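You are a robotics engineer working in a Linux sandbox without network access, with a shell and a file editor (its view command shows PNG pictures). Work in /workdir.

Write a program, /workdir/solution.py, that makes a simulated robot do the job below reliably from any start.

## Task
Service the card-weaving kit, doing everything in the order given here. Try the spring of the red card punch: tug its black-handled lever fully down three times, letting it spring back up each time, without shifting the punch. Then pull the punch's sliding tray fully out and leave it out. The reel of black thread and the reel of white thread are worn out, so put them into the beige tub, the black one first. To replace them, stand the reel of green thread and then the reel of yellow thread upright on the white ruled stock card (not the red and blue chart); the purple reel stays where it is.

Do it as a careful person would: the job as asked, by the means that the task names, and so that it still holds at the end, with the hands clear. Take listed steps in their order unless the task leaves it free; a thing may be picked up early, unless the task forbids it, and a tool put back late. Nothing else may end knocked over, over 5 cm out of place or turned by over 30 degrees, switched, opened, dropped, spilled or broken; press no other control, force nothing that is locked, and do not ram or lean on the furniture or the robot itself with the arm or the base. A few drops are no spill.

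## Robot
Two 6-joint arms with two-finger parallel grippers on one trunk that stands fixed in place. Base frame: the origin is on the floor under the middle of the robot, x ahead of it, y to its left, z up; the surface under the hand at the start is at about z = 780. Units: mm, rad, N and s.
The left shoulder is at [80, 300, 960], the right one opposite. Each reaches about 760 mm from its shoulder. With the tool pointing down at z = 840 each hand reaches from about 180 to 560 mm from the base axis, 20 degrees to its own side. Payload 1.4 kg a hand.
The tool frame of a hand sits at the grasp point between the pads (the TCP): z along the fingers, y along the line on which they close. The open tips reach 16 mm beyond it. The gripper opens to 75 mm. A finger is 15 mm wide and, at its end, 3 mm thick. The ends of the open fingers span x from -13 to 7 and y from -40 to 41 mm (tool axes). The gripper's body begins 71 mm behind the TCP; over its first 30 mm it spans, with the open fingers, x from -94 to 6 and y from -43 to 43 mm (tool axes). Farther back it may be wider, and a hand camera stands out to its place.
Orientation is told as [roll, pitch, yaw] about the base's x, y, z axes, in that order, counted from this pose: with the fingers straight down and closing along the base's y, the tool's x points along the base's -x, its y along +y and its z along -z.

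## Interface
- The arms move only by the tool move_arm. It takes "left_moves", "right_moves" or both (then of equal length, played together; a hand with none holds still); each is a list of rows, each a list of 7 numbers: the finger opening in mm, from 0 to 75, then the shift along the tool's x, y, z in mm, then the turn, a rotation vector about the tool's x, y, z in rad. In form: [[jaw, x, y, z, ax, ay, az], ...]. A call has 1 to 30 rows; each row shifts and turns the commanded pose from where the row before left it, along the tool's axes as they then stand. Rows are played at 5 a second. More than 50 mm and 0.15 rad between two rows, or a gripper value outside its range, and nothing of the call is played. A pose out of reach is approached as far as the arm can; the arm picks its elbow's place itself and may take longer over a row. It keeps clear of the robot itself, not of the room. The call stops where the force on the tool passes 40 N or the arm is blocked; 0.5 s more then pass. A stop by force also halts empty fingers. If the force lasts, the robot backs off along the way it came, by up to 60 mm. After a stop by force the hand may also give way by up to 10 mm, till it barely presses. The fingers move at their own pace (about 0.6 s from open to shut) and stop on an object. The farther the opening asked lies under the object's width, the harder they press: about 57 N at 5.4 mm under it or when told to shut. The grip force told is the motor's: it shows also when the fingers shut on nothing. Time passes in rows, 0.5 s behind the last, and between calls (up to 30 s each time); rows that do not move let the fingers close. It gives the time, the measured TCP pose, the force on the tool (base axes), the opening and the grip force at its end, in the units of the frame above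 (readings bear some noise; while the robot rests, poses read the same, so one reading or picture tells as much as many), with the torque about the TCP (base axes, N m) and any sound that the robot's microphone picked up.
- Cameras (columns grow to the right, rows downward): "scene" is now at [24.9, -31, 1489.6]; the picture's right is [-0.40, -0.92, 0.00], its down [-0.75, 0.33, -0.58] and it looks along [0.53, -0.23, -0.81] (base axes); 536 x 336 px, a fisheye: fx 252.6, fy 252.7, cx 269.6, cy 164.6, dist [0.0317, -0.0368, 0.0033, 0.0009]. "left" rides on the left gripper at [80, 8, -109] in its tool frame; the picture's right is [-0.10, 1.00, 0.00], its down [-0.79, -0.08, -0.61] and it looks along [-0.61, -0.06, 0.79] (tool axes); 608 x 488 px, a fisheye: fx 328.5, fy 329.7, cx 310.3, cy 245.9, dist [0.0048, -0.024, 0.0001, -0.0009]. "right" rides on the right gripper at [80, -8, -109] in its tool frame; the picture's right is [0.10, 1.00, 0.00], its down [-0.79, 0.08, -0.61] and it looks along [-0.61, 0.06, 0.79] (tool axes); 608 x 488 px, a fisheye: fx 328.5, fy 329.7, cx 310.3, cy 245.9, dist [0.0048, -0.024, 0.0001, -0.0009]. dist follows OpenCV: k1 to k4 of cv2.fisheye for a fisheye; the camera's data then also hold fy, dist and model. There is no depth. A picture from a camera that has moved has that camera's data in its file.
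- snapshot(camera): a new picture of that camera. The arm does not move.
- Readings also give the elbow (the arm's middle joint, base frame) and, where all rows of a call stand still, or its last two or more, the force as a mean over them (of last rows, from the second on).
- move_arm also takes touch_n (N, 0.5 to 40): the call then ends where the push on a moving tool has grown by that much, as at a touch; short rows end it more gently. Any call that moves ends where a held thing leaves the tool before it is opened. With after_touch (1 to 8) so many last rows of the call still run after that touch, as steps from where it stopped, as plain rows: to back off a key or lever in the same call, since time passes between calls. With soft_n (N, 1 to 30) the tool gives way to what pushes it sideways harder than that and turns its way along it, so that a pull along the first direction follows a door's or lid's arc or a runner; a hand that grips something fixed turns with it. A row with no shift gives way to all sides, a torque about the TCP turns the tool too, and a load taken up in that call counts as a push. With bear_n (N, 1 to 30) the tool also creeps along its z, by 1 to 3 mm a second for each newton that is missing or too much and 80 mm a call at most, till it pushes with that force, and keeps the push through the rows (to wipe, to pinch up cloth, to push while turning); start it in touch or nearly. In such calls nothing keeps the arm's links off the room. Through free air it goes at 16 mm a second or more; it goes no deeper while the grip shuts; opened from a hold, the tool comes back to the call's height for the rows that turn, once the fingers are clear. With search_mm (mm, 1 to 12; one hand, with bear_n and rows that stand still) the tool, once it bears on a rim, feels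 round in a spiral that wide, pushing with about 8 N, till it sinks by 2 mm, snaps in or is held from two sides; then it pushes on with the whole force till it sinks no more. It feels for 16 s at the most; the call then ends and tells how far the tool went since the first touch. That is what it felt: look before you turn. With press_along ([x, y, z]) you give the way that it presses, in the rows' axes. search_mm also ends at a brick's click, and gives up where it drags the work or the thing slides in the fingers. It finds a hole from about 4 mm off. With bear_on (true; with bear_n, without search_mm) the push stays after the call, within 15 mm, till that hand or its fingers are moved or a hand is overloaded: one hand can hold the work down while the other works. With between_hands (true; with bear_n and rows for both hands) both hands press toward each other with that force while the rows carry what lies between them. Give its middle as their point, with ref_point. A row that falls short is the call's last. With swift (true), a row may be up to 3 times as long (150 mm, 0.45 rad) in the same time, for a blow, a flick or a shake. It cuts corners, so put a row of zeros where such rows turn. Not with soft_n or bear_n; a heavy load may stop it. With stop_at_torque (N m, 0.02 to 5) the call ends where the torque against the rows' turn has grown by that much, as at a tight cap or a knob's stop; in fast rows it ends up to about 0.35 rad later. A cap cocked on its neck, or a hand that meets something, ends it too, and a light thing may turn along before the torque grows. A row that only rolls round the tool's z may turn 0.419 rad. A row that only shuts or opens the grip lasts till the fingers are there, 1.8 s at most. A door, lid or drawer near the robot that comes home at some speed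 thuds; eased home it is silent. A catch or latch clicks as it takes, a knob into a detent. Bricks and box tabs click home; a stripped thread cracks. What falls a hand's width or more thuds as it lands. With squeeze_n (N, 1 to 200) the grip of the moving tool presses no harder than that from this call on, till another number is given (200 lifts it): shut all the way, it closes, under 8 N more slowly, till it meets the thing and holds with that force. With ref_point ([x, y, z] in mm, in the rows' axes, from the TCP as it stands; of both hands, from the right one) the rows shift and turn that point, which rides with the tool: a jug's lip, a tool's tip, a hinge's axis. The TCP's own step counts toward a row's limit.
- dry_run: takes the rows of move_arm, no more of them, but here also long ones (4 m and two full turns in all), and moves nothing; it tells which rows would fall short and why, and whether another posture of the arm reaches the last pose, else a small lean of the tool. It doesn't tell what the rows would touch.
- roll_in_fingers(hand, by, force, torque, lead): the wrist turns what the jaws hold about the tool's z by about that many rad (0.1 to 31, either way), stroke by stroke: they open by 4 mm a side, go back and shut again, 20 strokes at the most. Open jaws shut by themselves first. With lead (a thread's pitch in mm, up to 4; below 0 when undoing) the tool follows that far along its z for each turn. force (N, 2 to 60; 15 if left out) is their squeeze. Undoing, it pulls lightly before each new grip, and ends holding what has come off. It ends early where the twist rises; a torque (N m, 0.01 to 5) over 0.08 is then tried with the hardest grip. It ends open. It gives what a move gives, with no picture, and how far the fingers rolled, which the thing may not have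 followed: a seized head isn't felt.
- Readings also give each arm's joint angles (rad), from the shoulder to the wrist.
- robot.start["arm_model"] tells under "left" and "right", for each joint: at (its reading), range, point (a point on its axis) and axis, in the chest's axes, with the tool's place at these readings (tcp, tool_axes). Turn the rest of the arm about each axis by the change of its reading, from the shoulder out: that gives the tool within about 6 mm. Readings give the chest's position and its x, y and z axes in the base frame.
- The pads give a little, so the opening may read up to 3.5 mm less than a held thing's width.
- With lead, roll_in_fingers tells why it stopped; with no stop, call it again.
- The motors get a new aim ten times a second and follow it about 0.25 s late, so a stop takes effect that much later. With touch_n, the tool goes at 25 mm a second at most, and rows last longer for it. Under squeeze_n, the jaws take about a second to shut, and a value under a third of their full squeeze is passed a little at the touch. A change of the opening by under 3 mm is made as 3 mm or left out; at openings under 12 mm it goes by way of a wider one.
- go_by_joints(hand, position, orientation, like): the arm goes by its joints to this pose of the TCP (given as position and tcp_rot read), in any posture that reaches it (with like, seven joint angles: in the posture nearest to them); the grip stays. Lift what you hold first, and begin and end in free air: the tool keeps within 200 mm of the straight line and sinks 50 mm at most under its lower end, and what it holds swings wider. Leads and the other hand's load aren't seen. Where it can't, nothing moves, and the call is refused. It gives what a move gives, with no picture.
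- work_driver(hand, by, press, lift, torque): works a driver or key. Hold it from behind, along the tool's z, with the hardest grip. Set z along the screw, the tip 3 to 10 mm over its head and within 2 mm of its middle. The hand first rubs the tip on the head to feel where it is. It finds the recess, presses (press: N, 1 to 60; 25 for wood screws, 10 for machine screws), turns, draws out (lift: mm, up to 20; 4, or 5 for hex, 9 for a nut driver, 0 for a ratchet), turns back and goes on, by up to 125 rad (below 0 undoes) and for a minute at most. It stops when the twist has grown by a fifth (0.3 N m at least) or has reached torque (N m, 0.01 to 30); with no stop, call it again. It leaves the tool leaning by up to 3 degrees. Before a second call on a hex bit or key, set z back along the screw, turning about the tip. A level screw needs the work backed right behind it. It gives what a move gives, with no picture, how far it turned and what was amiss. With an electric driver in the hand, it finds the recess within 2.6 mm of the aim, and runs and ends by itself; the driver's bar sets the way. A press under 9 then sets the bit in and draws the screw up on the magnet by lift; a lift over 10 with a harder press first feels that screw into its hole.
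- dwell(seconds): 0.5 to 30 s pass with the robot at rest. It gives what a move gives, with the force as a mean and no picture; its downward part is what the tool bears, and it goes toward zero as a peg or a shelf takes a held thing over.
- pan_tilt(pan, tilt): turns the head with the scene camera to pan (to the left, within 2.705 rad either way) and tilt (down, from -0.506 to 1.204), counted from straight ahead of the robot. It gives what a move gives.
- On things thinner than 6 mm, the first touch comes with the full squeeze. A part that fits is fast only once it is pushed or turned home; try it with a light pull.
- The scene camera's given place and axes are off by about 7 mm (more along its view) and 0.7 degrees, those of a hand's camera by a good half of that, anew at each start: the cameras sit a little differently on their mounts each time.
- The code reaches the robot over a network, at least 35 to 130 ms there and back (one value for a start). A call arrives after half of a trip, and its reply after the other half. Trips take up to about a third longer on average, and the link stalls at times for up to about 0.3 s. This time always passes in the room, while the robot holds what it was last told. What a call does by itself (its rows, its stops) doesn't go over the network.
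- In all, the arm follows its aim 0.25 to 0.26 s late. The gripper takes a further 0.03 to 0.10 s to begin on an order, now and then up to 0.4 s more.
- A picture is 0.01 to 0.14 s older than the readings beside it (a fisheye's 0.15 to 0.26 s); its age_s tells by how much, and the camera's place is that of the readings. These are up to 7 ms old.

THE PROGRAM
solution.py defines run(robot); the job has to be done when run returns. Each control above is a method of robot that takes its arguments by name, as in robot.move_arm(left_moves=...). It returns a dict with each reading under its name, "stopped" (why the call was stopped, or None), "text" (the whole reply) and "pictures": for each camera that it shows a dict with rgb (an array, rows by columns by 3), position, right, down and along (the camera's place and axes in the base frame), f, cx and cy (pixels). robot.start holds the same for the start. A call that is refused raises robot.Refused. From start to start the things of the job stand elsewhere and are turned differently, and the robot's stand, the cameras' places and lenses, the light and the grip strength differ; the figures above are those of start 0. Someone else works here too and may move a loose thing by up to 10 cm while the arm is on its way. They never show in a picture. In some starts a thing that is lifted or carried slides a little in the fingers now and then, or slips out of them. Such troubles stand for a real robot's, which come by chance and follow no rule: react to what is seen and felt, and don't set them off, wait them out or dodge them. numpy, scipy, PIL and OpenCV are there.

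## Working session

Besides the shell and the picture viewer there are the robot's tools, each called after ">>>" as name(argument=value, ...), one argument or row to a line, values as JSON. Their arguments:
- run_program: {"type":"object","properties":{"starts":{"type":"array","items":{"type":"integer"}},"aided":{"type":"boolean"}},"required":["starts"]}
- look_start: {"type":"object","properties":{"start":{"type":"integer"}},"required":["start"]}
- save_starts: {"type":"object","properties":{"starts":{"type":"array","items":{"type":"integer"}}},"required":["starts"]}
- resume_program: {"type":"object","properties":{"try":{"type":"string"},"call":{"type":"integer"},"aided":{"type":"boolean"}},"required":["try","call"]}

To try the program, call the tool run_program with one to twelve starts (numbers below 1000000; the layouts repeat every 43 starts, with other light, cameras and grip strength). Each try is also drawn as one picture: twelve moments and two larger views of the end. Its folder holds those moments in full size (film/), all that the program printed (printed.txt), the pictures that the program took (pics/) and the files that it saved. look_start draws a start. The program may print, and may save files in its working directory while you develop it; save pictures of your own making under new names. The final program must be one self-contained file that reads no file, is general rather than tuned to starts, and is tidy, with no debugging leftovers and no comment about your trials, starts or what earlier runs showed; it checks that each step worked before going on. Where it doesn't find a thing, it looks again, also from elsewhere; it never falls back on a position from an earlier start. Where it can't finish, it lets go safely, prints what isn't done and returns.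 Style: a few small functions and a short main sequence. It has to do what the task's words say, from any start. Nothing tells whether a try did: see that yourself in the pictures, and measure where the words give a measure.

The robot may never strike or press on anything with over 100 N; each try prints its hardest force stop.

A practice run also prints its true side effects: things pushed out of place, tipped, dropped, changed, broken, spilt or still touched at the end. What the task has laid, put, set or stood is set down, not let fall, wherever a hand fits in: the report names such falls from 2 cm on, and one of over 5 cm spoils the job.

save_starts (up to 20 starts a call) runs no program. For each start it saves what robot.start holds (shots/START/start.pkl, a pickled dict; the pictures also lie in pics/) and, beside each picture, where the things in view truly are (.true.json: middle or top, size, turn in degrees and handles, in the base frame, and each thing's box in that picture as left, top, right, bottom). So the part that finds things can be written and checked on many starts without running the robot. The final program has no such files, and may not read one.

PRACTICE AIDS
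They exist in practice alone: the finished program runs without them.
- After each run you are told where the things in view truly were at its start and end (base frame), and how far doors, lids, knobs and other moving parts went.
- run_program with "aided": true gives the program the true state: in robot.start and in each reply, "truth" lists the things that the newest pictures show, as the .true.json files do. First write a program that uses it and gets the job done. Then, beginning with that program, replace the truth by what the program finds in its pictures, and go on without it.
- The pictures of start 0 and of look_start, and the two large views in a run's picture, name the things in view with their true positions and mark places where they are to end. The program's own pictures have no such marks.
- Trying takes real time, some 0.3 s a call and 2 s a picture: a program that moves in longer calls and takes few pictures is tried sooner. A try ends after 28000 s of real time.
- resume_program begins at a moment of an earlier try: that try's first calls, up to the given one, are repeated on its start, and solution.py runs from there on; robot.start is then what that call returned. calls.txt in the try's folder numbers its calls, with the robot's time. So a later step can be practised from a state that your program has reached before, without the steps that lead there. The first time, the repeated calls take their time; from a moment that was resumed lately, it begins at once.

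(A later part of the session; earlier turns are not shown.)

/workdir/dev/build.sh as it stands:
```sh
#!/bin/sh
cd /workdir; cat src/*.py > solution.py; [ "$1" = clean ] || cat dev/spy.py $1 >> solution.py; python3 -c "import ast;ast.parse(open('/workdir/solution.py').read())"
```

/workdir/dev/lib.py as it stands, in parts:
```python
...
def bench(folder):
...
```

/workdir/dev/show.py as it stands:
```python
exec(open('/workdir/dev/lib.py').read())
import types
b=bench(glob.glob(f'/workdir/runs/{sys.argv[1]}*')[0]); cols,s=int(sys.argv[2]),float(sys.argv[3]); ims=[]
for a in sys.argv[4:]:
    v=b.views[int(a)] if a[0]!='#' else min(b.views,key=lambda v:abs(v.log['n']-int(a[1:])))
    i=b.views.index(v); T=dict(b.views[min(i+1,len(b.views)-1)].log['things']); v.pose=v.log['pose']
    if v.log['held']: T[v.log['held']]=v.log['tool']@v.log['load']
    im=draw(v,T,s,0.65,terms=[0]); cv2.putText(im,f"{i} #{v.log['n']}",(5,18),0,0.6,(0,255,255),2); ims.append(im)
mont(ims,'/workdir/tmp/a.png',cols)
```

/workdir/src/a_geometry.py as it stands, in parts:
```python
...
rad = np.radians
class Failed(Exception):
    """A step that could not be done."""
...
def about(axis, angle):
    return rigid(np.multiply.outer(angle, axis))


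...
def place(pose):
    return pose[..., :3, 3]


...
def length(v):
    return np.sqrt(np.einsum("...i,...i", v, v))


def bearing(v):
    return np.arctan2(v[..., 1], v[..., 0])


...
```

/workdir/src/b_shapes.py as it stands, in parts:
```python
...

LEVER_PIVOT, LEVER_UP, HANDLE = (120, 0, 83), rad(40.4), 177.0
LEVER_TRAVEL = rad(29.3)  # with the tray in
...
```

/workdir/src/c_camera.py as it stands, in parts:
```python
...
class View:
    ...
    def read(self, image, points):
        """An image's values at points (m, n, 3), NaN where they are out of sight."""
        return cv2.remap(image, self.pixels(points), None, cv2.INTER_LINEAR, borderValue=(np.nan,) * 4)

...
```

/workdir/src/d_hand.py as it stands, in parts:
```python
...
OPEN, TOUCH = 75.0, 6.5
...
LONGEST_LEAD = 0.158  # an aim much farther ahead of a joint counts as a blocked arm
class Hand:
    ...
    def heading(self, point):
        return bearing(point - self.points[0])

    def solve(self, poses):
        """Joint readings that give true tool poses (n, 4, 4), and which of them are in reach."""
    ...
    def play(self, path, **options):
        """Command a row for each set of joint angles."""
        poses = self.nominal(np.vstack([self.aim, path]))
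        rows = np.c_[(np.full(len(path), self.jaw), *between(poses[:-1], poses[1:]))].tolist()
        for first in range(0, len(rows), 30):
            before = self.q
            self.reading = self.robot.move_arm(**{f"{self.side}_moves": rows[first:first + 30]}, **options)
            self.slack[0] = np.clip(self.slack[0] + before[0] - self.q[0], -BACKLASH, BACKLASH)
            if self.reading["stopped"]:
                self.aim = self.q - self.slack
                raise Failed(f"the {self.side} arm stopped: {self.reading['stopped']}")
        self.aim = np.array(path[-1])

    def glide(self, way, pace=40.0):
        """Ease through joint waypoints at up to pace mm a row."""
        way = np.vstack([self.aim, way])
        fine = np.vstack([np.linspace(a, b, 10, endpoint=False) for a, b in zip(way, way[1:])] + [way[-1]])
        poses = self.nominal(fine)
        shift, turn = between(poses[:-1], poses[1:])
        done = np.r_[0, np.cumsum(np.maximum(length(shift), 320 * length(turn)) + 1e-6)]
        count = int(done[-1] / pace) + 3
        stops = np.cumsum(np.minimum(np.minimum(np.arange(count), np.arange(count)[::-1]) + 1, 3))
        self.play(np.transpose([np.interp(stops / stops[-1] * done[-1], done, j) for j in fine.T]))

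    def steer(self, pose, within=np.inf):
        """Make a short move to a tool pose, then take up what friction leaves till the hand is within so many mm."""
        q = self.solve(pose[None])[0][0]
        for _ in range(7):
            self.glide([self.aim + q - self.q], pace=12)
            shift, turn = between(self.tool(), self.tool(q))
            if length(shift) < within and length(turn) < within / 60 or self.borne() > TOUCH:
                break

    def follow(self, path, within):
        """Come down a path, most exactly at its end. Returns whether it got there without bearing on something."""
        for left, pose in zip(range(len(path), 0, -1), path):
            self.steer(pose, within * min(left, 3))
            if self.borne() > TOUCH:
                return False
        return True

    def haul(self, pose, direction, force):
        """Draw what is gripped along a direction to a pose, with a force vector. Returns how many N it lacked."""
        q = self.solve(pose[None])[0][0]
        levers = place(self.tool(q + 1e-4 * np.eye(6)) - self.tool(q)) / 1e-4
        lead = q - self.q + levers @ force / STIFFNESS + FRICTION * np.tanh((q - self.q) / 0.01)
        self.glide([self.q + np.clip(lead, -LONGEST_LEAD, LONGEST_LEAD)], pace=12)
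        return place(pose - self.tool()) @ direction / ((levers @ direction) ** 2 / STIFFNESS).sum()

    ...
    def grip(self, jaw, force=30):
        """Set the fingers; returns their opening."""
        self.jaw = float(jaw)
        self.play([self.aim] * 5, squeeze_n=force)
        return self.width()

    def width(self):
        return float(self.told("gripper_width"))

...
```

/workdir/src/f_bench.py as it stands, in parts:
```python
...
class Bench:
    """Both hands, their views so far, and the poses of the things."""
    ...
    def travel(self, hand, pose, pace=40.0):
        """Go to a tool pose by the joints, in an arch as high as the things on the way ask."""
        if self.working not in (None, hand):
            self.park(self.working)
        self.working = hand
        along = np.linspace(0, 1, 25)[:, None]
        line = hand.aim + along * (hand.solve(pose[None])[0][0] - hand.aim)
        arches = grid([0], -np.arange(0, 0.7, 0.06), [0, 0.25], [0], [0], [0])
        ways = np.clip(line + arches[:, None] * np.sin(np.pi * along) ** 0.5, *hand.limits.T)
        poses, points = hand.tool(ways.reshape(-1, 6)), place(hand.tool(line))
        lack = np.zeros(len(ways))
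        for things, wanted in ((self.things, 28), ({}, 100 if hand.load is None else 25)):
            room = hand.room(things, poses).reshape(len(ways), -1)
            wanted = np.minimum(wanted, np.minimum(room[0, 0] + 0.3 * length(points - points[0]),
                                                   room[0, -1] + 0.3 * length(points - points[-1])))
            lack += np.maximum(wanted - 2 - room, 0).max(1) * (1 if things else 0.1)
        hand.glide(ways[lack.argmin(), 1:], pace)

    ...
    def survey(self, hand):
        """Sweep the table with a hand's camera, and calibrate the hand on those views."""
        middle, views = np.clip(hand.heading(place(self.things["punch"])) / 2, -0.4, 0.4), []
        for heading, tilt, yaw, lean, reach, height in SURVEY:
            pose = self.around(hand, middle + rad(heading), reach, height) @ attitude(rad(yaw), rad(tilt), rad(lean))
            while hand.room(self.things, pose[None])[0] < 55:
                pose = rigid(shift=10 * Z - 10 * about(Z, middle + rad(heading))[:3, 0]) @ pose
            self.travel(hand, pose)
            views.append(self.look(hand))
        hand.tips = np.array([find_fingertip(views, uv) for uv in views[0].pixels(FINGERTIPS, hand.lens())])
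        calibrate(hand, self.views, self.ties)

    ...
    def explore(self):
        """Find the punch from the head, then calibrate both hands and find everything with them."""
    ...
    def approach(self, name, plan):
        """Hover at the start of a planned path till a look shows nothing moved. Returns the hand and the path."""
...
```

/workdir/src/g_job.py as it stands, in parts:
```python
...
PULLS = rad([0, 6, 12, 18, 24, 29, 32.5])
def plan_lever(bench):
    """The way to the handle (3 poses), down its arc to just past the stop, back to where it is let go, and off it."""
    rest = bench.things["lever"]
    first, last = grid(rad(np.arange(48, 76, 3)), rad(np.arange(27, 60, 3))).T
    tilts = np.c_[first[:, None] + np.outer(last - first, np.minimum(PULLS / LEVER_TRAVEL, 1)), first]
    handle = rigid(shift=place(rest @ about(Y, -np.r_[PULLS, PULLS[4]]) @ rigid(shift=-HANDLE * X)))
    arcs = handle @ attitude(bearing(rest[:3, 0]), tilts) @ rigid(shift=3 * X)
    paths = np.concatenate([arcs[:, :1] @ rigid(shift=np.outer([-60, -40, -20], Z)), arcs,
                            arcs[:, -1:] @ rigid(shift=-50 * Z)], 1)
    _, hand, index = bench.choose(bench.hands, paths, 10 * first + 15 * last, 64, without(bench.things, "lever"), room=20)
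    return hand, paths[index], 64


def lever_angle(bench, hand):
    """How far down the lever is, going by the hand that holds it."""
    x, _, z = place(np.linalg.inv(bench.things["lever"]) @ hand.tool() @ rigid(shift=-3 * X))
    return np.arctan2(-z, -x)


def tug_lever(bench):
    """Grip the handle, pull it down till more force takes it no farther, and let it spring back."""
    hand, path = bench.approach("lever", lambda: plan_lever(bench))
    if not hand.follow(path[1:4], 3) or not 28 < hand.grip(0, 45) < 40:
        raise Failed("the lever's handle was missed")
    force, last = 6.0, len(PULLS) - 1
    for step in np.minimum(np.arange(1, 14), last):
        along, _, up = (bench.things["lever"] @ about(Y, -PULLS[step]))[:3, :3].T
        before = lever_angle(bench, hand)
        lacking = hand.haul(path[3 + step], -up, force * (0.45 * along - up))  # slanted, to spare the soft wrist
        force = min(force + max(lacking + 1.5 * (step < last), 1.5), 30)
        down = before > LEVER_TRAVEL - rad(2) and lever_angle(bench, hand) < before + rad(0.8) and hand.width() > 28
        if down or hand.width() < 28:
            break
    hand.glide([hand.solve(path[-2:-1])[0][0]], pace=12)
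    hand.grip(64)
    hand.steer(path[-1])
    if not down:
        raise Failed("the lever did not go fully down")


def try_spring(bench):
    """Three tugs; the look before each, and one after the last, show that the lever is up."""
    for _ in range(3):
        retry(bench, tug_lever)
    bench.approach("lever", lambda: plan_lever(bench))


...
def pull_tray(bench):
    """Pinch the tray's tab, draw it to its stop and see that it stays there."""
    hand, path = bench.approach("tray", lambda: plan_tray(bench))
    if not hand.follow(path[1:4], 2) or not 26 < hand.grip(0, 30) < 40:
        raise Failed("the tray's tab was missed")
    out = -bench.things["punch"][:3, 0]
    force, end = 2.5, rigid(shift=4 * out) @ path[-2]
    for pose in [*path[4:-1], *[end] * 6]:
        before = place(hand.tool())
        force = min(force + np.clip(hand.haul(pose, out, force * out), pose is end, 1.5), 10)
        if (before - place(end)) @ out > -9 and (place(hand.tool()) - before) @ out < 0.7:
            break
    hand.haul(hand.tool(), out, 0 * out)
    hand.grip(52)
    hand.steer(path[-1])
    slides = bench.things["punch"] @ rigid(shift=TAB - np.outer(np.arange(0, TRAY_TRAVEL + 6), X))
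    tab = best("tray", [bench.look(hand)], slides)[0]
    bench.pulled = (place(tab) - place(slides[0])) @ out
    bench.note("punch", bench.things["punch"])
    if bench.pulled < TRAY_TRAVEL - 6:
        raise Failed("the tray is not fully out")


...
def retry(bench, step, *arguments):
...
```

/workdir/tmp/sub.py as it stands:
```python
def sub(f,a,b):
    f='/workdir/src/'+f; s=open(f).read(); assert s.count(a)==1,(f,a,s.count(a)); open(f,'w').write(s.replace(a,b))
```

```bash
cd /workdir && python3 - <<'E'
exec(open('/workdir/tmp/sub.py').read())
# hand
sub('d_hand.py','''            if self.reading["stopped"]:
                self.aim = self.q - self.slack
''','''            if self.reading["stopped"]:
                self.aim = self.q
''')
sub('d_hand.py','''    def glide(self, way, pace=40.0):''','''    def settle(self):
        """Forget an aim that the arm is plainly not following; the robot resets it where it falls short."""
        if np.abs(self.aim - self.q).max() > 0.07:
            self.aim = self.q

    def glide(self, way, pace=40.0, **options):''')
sub('d_hand.py','''done, j) for j in fine.T]))''','''done, j) for j in fine.T]), **options)''')
sub('d_hand.py','''        for _ in range(7):
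            self.glide(''','''        for _ in range(7):
            self.settle()
            self.glide(''')
sub('d_hand.py','''        self.glide([self.q + np.clip(lead, -LONGEST_LEAD, LONGEST_LEAD)], pace=12)''','''        self.glide([self.q + np.clip(lead, -LONGEST_LEAD, LONGEST_LEAD)], 12, squeeze_n=max(15, 1.2 * length(force)))''')
sub('d_hand.py','''        self.jaw = float(jaw)''','''        self.jaw = min(float(jaw), OPEN)''')
sub('f_bench.py','''        self.working = hand
        along''','''        self.working = hand
        hand.settle()
        along''')
sub('b_shapes.py','rad(40.4), 177.0','rad(40.4), 181.0')
# lever
sub('g_job.py','np.r_[PULLS, PULLS[4]]','np.r_[PULLS, PULLS[3]]')
a=open('/workdir/src/g_job.py').read(); i=a.index('def tug_lever'); j=a.index('def try_spring')
a=a[:i]+'''def pull_down(bench, hand, arc):
    """Pull the gripped lever along its arc till more force takes it no farther. Returns whether that was its stop."""
    force, last, top = 4.5, len(PULLS) - 1, lever_angle(bench, hand)
    for step in np.minimum(np.arange(1, 14), last):
        along, _, up = (bench.things["lever"] @ about(Y, -PULLS[step]))[:3, :3].T
        before = lever_angle(bench, hand)
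        lacking = hand.haul(arc[step], -up, (9 + force / 5) * along - force * up)  # slanted, to spare the soft wrist
        if hand.width() < 28:
            return False
        if force > 21 and before - top > LEVER_TRAVEL - rad(1.5) and lever_angle(bench, hand) < before + rad(0.8):
            return True
        force = min(force + max(lacking + 1.5 * (step < last), 1.5), 28)
    return False


def tug_lever(bench):
    """Grip the handle, pull it down, ease off and let it spring back."""
    hand, path = bench.approach("lever", lambda: plan_lever(bench))
    if not hand.follow(path[1:4], 3) or not 28 < hand.grip(0, 15) < 40:
        raise Failed("the lever's handle was missed")
    down = pull_down(bench, hand, path[3:])
    eased, off = hand.solve(path[-2:])[0]
    hand.glide([eased], 12, squeeze_n=15)
    hand.grip(64)
    hand.glide([off], 12)
    if not down:
        raise Failed("the lever did not go fully down")


'''+a[j:]
open('/workdir/src/g_job.py','w').write(a)
sub('g_job.py','26 < hand.grip(0, 30) < 40','26 < hand.grip(0, 15) < 40')
E
cat > tmp/x.py <<'E'

_S['marks']=1; _S['verbose']=1
def _run(robot):
    b = Bench(robot); b.explore(); retry(b, tug_lever); retry(b, tug_lever); retry(b, pull_tray)
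E
python3 - <<'E'
exec(open('/workdir/tmp/sub.py').read())
sub('f_bench.py','''        middle, views = np.clip(hand.heading(place(self.things["punch"])) / 2, -0.4, 0.4), []
''','''        punch, outward, views = self.things["punch"], np.sign(hand.points[0, 1]), []
        middle = outward * np.clip(outward * (hand.heading(place(punch)) + bearing(punch[:3, 0])) / 2, -0.35, 1.0)
''')
E
dev/build.sh tmp/x.py
```

```text
(no output)
```

>>> run_program(
  starts=[24,5],
  aided=true,
)

```text
start 24: the program ran to its end; ended at 480 s after 297 calls; force stops 0; side effects: none; picture: runs/024_start24/film.png
truly, at the start (base frame, mm): card punch lever middle [767.0, 60.0, 932.0], turned to -0.0 degrees (shut 0.0, open 36.0); card punch tray middle [759.0, 60.0, 801.0], slid to 0.0 (shut 0.0, open 120.0); thread spool middle [690.0, -154.0, 805.0], turned -90.0 degrees; waste tub middle [700.0, -418.0, 828.0], turned -2.0 degrees; thread spool middle [690.0, -186.0, 805.0], turned -90.0 degrees; thread spool middle [501.0, 82.0, 801.0], turned 134.0 degrees; pasteboard stock card middle [543.0, -139.0, 780.0], turned 140.0 degrees; thread spool middle [516.0, -355.0, 801.0], turned -166.0 degrees; ink pad middle [570.0, 450.0, 788.0], turned -90.0 degrees; thread spool middle [580.0, -470.0, 801.0], turned -90.0 degrees; sponge middle [700.0, 300.0, 796.0]; bead dish middle [690.0, -170.0, 796.0], turned -90.0 degrees; rubber stamp middle [730.0, 470.0, 819.0], turned -90.0 degrees; threading chart middle [833.0, -280.0, 780.0], its own corners [[777.0, -190.0, 780.0], [771.0, -365.0, 780.0], [889.0, -370.0, 780.0], [895.0, -194.0, 780.0]], 100% lying open
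truly, at the end (base frame, mm): card punch lever middle [767.0, 60.0, 932.0], turned to -0.0 degrees (shut 0.0, open 36.0); card punch tray middle [759.0, 60.0, 801.0], slid to 0.0 (shut 0.0, open 120.0); thread spool middle [690.0, -154.0, 805.0], turned -90.0 degrees; waste tub middle [700.0, -418.0, 828.0], turned -2.0 degrees; thread spool middle [690.0, -186.0, 805.0], turned -90.0 degrees; thread spool middle [501.0, 82.0, 801.0], turned 134.0 degrees; pasteboard stock card middle [543.0, -139.0, 780.0], turned 140.0 degrees; thread spool middle [516.0, -355.0, 801.0], turned -166.0 degrees; sponge middle [700.0, 300.0, 796.0]; card punch middle [730.0, 60.0, 827.0], turned -90.0 degrees; card punch ram middle [829.0, 60.0, 839.0], slid to -0.0 (shut 0.0, open 10.0); ink pad middle [570.0, 450.0, 788.0], turned -90.0 degrees; rubber stamp middle [730.0, 470.0, 819.0], turned -90.0 degrees; green card blank middle [840.0, 375.0, 780.0], turned -95.0 degrees; thread spool middle [580.0, -470.0, 801.0], turned -90.0 degrees; pliers middle [942.0, 253.0, 788.0], turned 10.0 degrees
truly, parts that move: card punch lever turns from 0 (shut) to 36 (open) degrees: -0 at the start, -0 to -0 on the way, -0 at the end; card punch tray slides from 0 (shut) to 120 (open) mm: 0 at the start, 0 to 0 on the way, 0 at the end; bead box lid turns from 0 (shut) to 170 (open) degrees: -0 at the start, -0 to -0 on the way, -0 at the end; card punch ram slides from 0 (shut) to 10 (open) mm: -0 at the start, -0 to -0 on the way, -0 at the end
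could not get over the lever
could not get over the lever
could not get over the lever
could not get over the lever
could not get over the lever
 File "solution.py", line 1183, in retry
    return step(bench, *arguments)
  File "solution.py", line 977, in tug_lever
    hand, path = bench.approach("lever", lambda: plan_lever(bench))
                 ~~~~~~~~~~~~~~^^^^^^^^^^^^^^^^^^^^^^^^^^^^^^^^^^^^
  File "solution.py", line 923, in approach
    raise Failed(f"could not get over the {name}")
<run_path>.Failed: could not get over the lever

calls 297 pictures 68 cpu 71

start 5: the program ran to its end; ended at 197 s after 123 calls; force stops 0; side effects: none; picture: runs/024_start5/film.png
truly, at the start (base frame, mm): card punch lever middle [717.0, 60.0, 932.0], turned to -0.0 degrees (shut 0.0, open 36.0); card punch tray middle [709.0, 60.0, 801.0], slid to 0.0 (shut 0.0, open 120.0); thread spool middle [640.0, -154.0, 805.0], turned -90.0 degrees; waste tub middle [671.0, -307.0, 828.0], turned -77.0 degrees; thread spool middle [640.0, -186.0, 805.0], turned -90.0 degrees; thread spool middle [492.0, 10.0, 801.0], turned 34.0 degrees; pasteboard stock card middle [464.0, -180.0, 780.0], turned 67.0 degrees; thread spool middle [561.0, -181.0, 801.0], turned -124.0 degrees; ink pad middle [520.0, 450.0, 788.0], turned -90.0 degrees; thread spool middle [530.0, -470.0, 801.0], turned -90.0 degrees; sponge middle [650.0, 300.0, 796.0]; bead dish middle [640.0, -170.0, 796.0], turned -90.0 degrees; rubber stamp middle [680.0, 470.0, 819.0], turned -90.0 degrees; threading chart middle [783.0, -280.0, 780.0], its own corners [[727.0, -190.0, 780.0], [721.0, -365.0, 780.0], [839.0, -370.0, 780.0], [845.0, -194.0, 780.0]], 100% lying open; card punch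 middle [680.0, 60.0, 827.0], turned -90.0 degrees; green card blank middle [790.0, 375.0, 780.0], turned -95.0 degrees
truly, at the end (base frame, mm): card punch lever middle [717.0, 60.0, 932.0], turned to -0.0 degrees (shut 0.0, open 36.0); card punch tray middle [589.0, 60.0, 801.0], slid to 120.0 (shut 0.0, open 120.0); thread spool middle [640.0, -154.0, 805.0], turned -90.0 degrees; waste tub middle [671.0, -307.0, 828.0], turned -77.0 degrees; thread spool middle [640.0, -186.0, 805.0], turned -90.0 degrees; thread spool middle [492.0, 10.0, 801.0], turned 34.0 degrees; pasteboard stock card middle [464.0, -180.0, 780.0], turned 67.0 degrees; thread spool middle [561.0, -181.0, 801.0], turned -124.0 degrees; blue card blank middle [610.0, 60.0, 800.0], turned -90.0 degrees; card punch middle [680.0, 60.0, 827.0], turned -90.0 degrees; card punch ram middle [779.0, 60.0, 839.0], slid to -0.0 (shut 0.0, open 10.0); bead dish middle [640.0, -170.0, 796.0], turned -90.0 degrees; sponge middle [650.0, 300.0, 796.0]; thread spool middle [530.0, -470.0, 801.0], turned -90.0 degrees; lace bobbin bag middle [829.0, -133.0, 789.0], turned -90.0 degrees; ink pad middle [520.0, 450.0, 788.0], turned -90.0 degrees
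truly, parts that move: card punch lever turns from 0 (shut) to 36 (open) degrees: -0 at the start, -0 to 29.3 on the way, -0 at the end; card punch tray slides from 0 (shut) to 120 (open) mm: 0 at the start, 0 to 120 on the way, 120 at the end; bead box lid turns from 0 (shut) to 170 (open) degrees: -0 at the start, -0 to -0 on the way, -0 at the end; card punch ram slides from 0 (shut) to 10 (open) mm: -0 at the start, -0 to 8 on the way, -0 at the end
calls 123 pictures 22 cpu 21
```

```bash
cd /workdir && grep -A1 "haul\|tug_lever l\|tug_lever>grip" runs/024_start5/log.txt | grep -v "^--" | paste - - | sed -E 's/[0-9]+s (tug_lever|pull_tray)//; s/ +/ /g' | cut -c1-190 | head -44; sed -n '/== state/,$p' runs/024_start24/log.txt | grep -v lag | head -30 | cut -c1-200;  python3 dev/show.py 024_start24 3 0.8 16 17 18
```

```text
#69 109s _run>tug_lever>grip l n5 [683.3 49.1 979. ] y21 t57 l-0 F[-8.4 3.4 0.2] w33.9 g11.2	 lag [ 0.8 5.7 7.5 -5.8 -0.7 -2.4] T[-0.4 -0.9 0.2]
#70 112s _run>tug_lever>pull_down>haul l n8 [681.1 49.8 973.5] y21 t57 l-0 F[ 3.4 -2.5 8.3] w34.0 g12.2	 lag [ -1.8 54. 27.5 101.7 -18.3 24.7] T[ 1.7 -0.9 -0.4]
#71 113s _run>tug_lever>pull_down>haul l n6 [670.4 50.4 956. ] y22 t53 l-0 F[-6.1 1.5 9.2] w33.9 g11.3	 lag [ -2.8 73.1 54.5 100.8 -29.3 20.4] T[ 1.4 -1.8 -0.8]
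#72 115s _run>tug_lever>pull_down>haul l n5 [664.7 52.7 942.4] y22 t51 l0 F[-2.6 0.3 13.4] w34.0 g18.5	 lag [ -5.4 91.6 72.3 102.3 -38.6 23.8] T[ 0.2 -2.7 -0.9]
#73 116s _run>tug_lever>pull_down>haul l n5 [655.5 53. 918.8] y22 t47 l0 F[-6. 2.1 15.1] w33.9 g22.9	 lag [ -9.6 112.6 59.2 99.3 -35.6 18.8] T[-0.4 -2.2 -2.4]
#74 118s _run>tug_lever>pull_down>haul l n4 [652. 54.6 903.3] y22 t44 l1 F[-13.1 4.2 15.2] w34.0 g23.8	 lag [-11.7 117.9 62.7 70. -34. 16.1] T[-1.7 -3.7 -0.7]
#75 119s _run>tug_lever>pull_down>haul l n3 [649.1 52.3 893.6] y22 t44 l0 F[-3.9 -0.5 17. ] w33.9 g29.7	 lag [-13.2 113.8 72.2 61.7 -26.9 17.3] T[-0.2 -3.3 -0.6]
#76 120s _run>tug_lever>pull_down>haul l n4 [647.8 51.6 891.2] y22 t44 l0 F[-5.6 0.8 18.1] w33.9 g29.1	 lag [-15.3 137.5 63.2 91.7 -29.5 17.4] T[ 0. -1.8 -0.8]
#77 122s _run>tug_lever>pull_down>haul l n3 [648.8 53.6 890.5] y22 t44 l1 F[-5.9 -0.3 19.9] w33.9 g28.9	 lag [-13.5 134.3 90.2 80.9 -31.3 15.4] T[-0.5 -1.6 -1.1]
#78 126s _run>tug_lever l n17 [674.7 46.3 940.9] y22 t62 l-2 F[14. -5.8 -0.3] w34.2 g17.6	 lag [ 12.4 -28.6 29.1 98.3 -10.5 4.5] T[3.5 2.7 2.3]
#79 128s _run>tug_lever>grip l n5 [659.1 50.2 924.4] y22 t57 l0 F[ 7.2 -2.9 -0.3] w64.3 g0.1	 lag [ 2.4 -28.6 29.1 0.3 -9.5 4.5] T[ 0. -0.9 0. ]
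#80 130s _run>tug_lever l n7 [614.4 51.9 949.5] y23 t56 l0 F[ 5.4 -2.2 0.7] w64.3 g0.1	 lag [ 6.6 -18.9 10. -2.2 7.9 6. ] T[ 0.1 0.4 -0.3]
#89 144s _run>tug_lever>grip l n5 [684.3 50.4 974.2] y21 t57 l0 F[ 0.1 -0.4 0.3] w33.9 g16.5	 lag [ 0.2 -4.9 13. -8.2 -1.8 -3.7] T[-0.9 -0.7 0.3]
#90 146s _run>tug_lever>pull_down>haul l n8 [681.8 50.1 970.2] y21 t57 l-0 F[ 3.5 -2.8 7.8] w33.9 g16.2	 lag [ -3. 44.2 34.3 104.4 -19.2 23.1] T[ 2.8 -1.4 -0.6]
#91 148s _run>tug_lever>pull_down>haul l n5 [674.5 51.3 958.5] y21 t55 l-0 F[-5.8 2.5 6.3] w33.9 g15.8	 lag [ -3.3 61.4 51.6 121.4 -30.9 29.6] T[ 2.9 -2.4 0. ]
#92 150s _run>tug_lever>pull_down>haul l n6 [665.1 53.4 940. ] y22 t51 l0 F[-3.1 0.9 12.9] w34.0 g16.1	 lag [ -5.7 88.8 70.4 108. -37.6 22.9] T[ 1.3 -2.8 -0.9]
#93 151s _run>tug_lever>pull_down>haul l n5 [657.2 53.8 919.6] y22 t47 l0 F[-9.1 3. 13.4] w34.0 g21.1	 lag [-10. 106.7 67.9 100. -37.7 18.8] T[ 0. -3.2 -1.5]
#94 152s _run>tug_lever>pull_down>haul l n4 [653.2 54.4 904.5] y22 t45 l0 F[-11.1 2.6 15.6] w33.9 g23.5	 lag [-14.1 118.1 63.7 79.4 -36.5 17.1] T[-1. -3.5 -1.2]
#95 154s _run>tug_lever>pull_down>haul l n3 [649.6 53.5 890.6] y22 t44 l0 F[-2.7 -1.4 17.6] w33.9 g29.3	 lag [-15.6 112.7 65.9 75.3 -28.8 17.3] T[ 0.7 -3.5 -0.4]
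#96 155s _run>tug_lever>pull_down>haul l n4 [649. 53.4 887.6] y22 t44 l0 F[-7.3 -0.2 17.6] w33.9 g29.1	 lag [-15.7 125.3 68. 94.2 -29.4 15.3] T[ 2.1 -0.1 0.7]
#97 156s _run>tug_lever>pull_down>haul l n3 [648.5 53.6 886.9] y22 t43 l0 F[-9.1 3. 17.4] w33.9 g29.2	 lag [-15.9 121.3 89.2 92.4 -32.1 13. ] T[-0.1 -4.2 -1. ]
#98 161s _run>tug_lever l n17 [675.6 47.6 942.1] y22 t62 l-2 F[13.9 -6.1 -0.8] w34.2 g17.5	 lag [ 10.1 -33.2 42.8 87.9 -12. 7.9] T[3.6 2.8 1.7]
#99 162s _run>tug_lever>grip l n5 [660.7 52.2 926.3] y22 t58 l0 F[ 5.6 -3. -0.8] w64.3 g0.0	 lag [ 5.1 -24.2 21.8 14.9 -5. 7.9] T[ 0.2 -1.2 0.2]
#100 164s _run>tug_lever l n7 [615.5 50.9 951.4] y23 t57 l0 F[ 5.7 -3.1 -0.5] w64.3 g0.0	 lag [ 4.2 -19.3 12. 6.8 9.3 7.4] T[-0.1 -0.2 -0.9]
#112 183s _run>pull_tray>haul l n5 [650.8 48.8 820.5] y21 t48 l-0 F[ 3.9 -1.3 0.3] w35.8 g9.9	 lag [ 3. -9.6 16.7 31.2 -1.2 8.3] T[ 0.1 -0.5 -0.1]
#113 184s _run>pull_tray>haul l n4 [633.1 51. 821.3] y22 t46 l-0 F[ 5.5 -2. 0.7] w35.8 g10.0	 lag [ 4.2 -11.3 21.2 35.7 -1.9 12.1] T[-0.2 -0.5 -0.3]
#114 185s _run>pull_tray>haul l n4 [612.3 51.4 821.4] y23 t44 l-0 F[ 8.1 -3.8 -0.5] w35.8 g10.4	 lag [ 5.7 -11.9 29.6 31.1 -1.9 11.6] T[ 1.4 -0.2 0.3]
#115 187s _run>pull_tray>haul l n4 [589.3 50.7 820.5] y23 t43 l0 F[ 5.3 -3.7 0.7] w35.8 g10.2	 lag [ 2.1 -7.6 21.2 31.3 -2.8 10.8] T[1.3 0.2 0.1]
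#116 188s _run>pull_tray>haul l n4 [568.9 51.3 820.4] y24 t41 l0 F[ 5.4 -3.2 0.5] w35.8 g10.5	 lag [ 1.3 -7.2 20. 32.1 -4. 9.9] T[ 1.9 -0.4 0.4]
#117 190s _run>pull_tray>haul l n4 [555.1 50.4 820.8] y25 t41 l-1 F[ 3.5 -1.3 -0.4] w35.8 g10.2	 lag [ 3.9 -12.2 15.8 71.6 -8.8 11.9] T[ 2.3 -0.8 0. ]
#118 191s _run>pull_tray>haul l n3 [554.7 50.9 820.6] y25 t41 l-1 F[10.4 -4.1 -0.1] w36.0 g10.9	 lag [ 7.5 -17.4 26. 96.6 -12.4 11.6] T[ 3.2 0.4 -0.7]
#119 192s _run>pull_tray>haul l n5 [555.9 51.8 820.9] y25 t42 l-1 F[ 0.4 -0.5 -0.4] w36.0 g10.6	 lag [-0.4 0. -1. 5. -2. 2. ] T[0.9 0.4 0.1]
== state 59
   plan_lever [] left [661.3  54.8 996. ] y21 t72 l0 .. [718.4  54.  977.5] y20 t72 l0 .. [641.3  55.1 944.6] y22 t72 l0 0.1s
#60 98s _run>tug_lever>approach>travel l n15 [659.8  55.4 998.5] y21 t72 l0 F[-4.3  2.5 -0.8] w75.0 g0.1
#61 100s _run>tug_lever>approach>grip l n5 [ 661.9   58.  1000.3] y21 t72 l0 F[-2.9  1.5  0.2] w63.1 g0.1
#62 101s _run>tug_lever>approach>steer l n3 [661.8  55.9 997.3] y21 t72 l-0 F[-3.5  2.8 -0.4] w63.1 g0.2
#64 picture 19 left _run>tug_lever>approach>refresh>look>view
   view 16 ties 0 0.3s
   update lever False
#65 106s _run>tug_lever>approach>inspect>view_point>travel l n10 [626.5 186.7 917.6] y-38 t50 l0 F[-10.3  -1.1  -1.7] w63.1 g0.1
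#67 picture 20 left _run>tug_lever>approach>inspect>refresh>look>view
   view 17 ties 5 0.5s
   fit punch v1 n1 [737.4  55.6 780. ] yaw-1 up1.00 s0.86 moved [0.3 1.8 0. ] 0.1s
   fit green v1 n1 [505.6  78.8 801.5] yaw0 up1.00 s0.84 moved [-0.9  0.9  0. ] 0.1s
   plan_lever [] left [661.6  56.3 996. ] y21 t72 l0 .. [718.6  55.8 977.5] y20 t72 l0 .. [641.6  56.5 944.6] y22 t72 l0 0.1s
#68 110s _run>tug_lever>approach>travel l n10 [661.2  56.1 983.9] y21 t71 l1 F[ 0.9  0.3 -0.5] w63.1 g0.1
#69 112s _run>tug_lever>approach>grip l n5 [662.4  58.7 983.9] y21 t71 l1 F[ 2.1 -0.9  0. ] w63.1 g0.0
#70 113s _run>tug_lever>approach>steer l n4 [662.9  56.8 996.7] y22 t72 l-0 F[ 5.7 -2.1 -1. ] w63.1 g0.1
#72 picture 21 left _run>tug_lever>approach>refresh>look>view
   view 18 ties 1 0.3s
   update lever False
#73 118s _run>tug_lever>approach>inspect>view_point>travel l n11 [632.9 179.6 930.6] y-38 t45 l0 F[-12.7  -0.5  -2.8] w63.1 g0.2
#75 picture 22 left _run>tug_lever>approach>inspect>refresh>look>view
   view 19 ties 4 0.5s
   fit punch v1 n1 [737.1  55.7 780. ] yaw0 up1.00 s0.86 moved [-0.3  0.2  0. ] 0.1s
   fit green v1 n1 [504.8  78.4 801.5] yaw0 up1.00 s0.82 moved [-1.7  0.5  0. ] 0.1s
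   plan_lever [] left [661.3  55.7 996. ] y22 t72 l0 .. [718.3  55.7 977.5] y20 t72 l0 .. [641.3  55.7 944.6] y23 t72 l0 0.1s
#76 123s _run>tug_lever>approach>travel l n11 [661.6  54.8 983.7] y22 t71 l1 F[ 0.  -0.1 -1.4] w63.1 g0.1
#77 124s _run>tug_lever>approach>grip l n5 [662.8  57.8 983.7] y22 t71 l1 F[ 3.  -1.2 -0.7] w63.1 g0.0
#78 126s _run>tug_lever>approach>steer l n4 [661.8  56.1 995.5] y22 t72 l-0 F[ 2.3 -0.2 -2.7] w63.1 g0.0
#80 picture 23 left _run>tug_lever>approach>refresh>look>view
```

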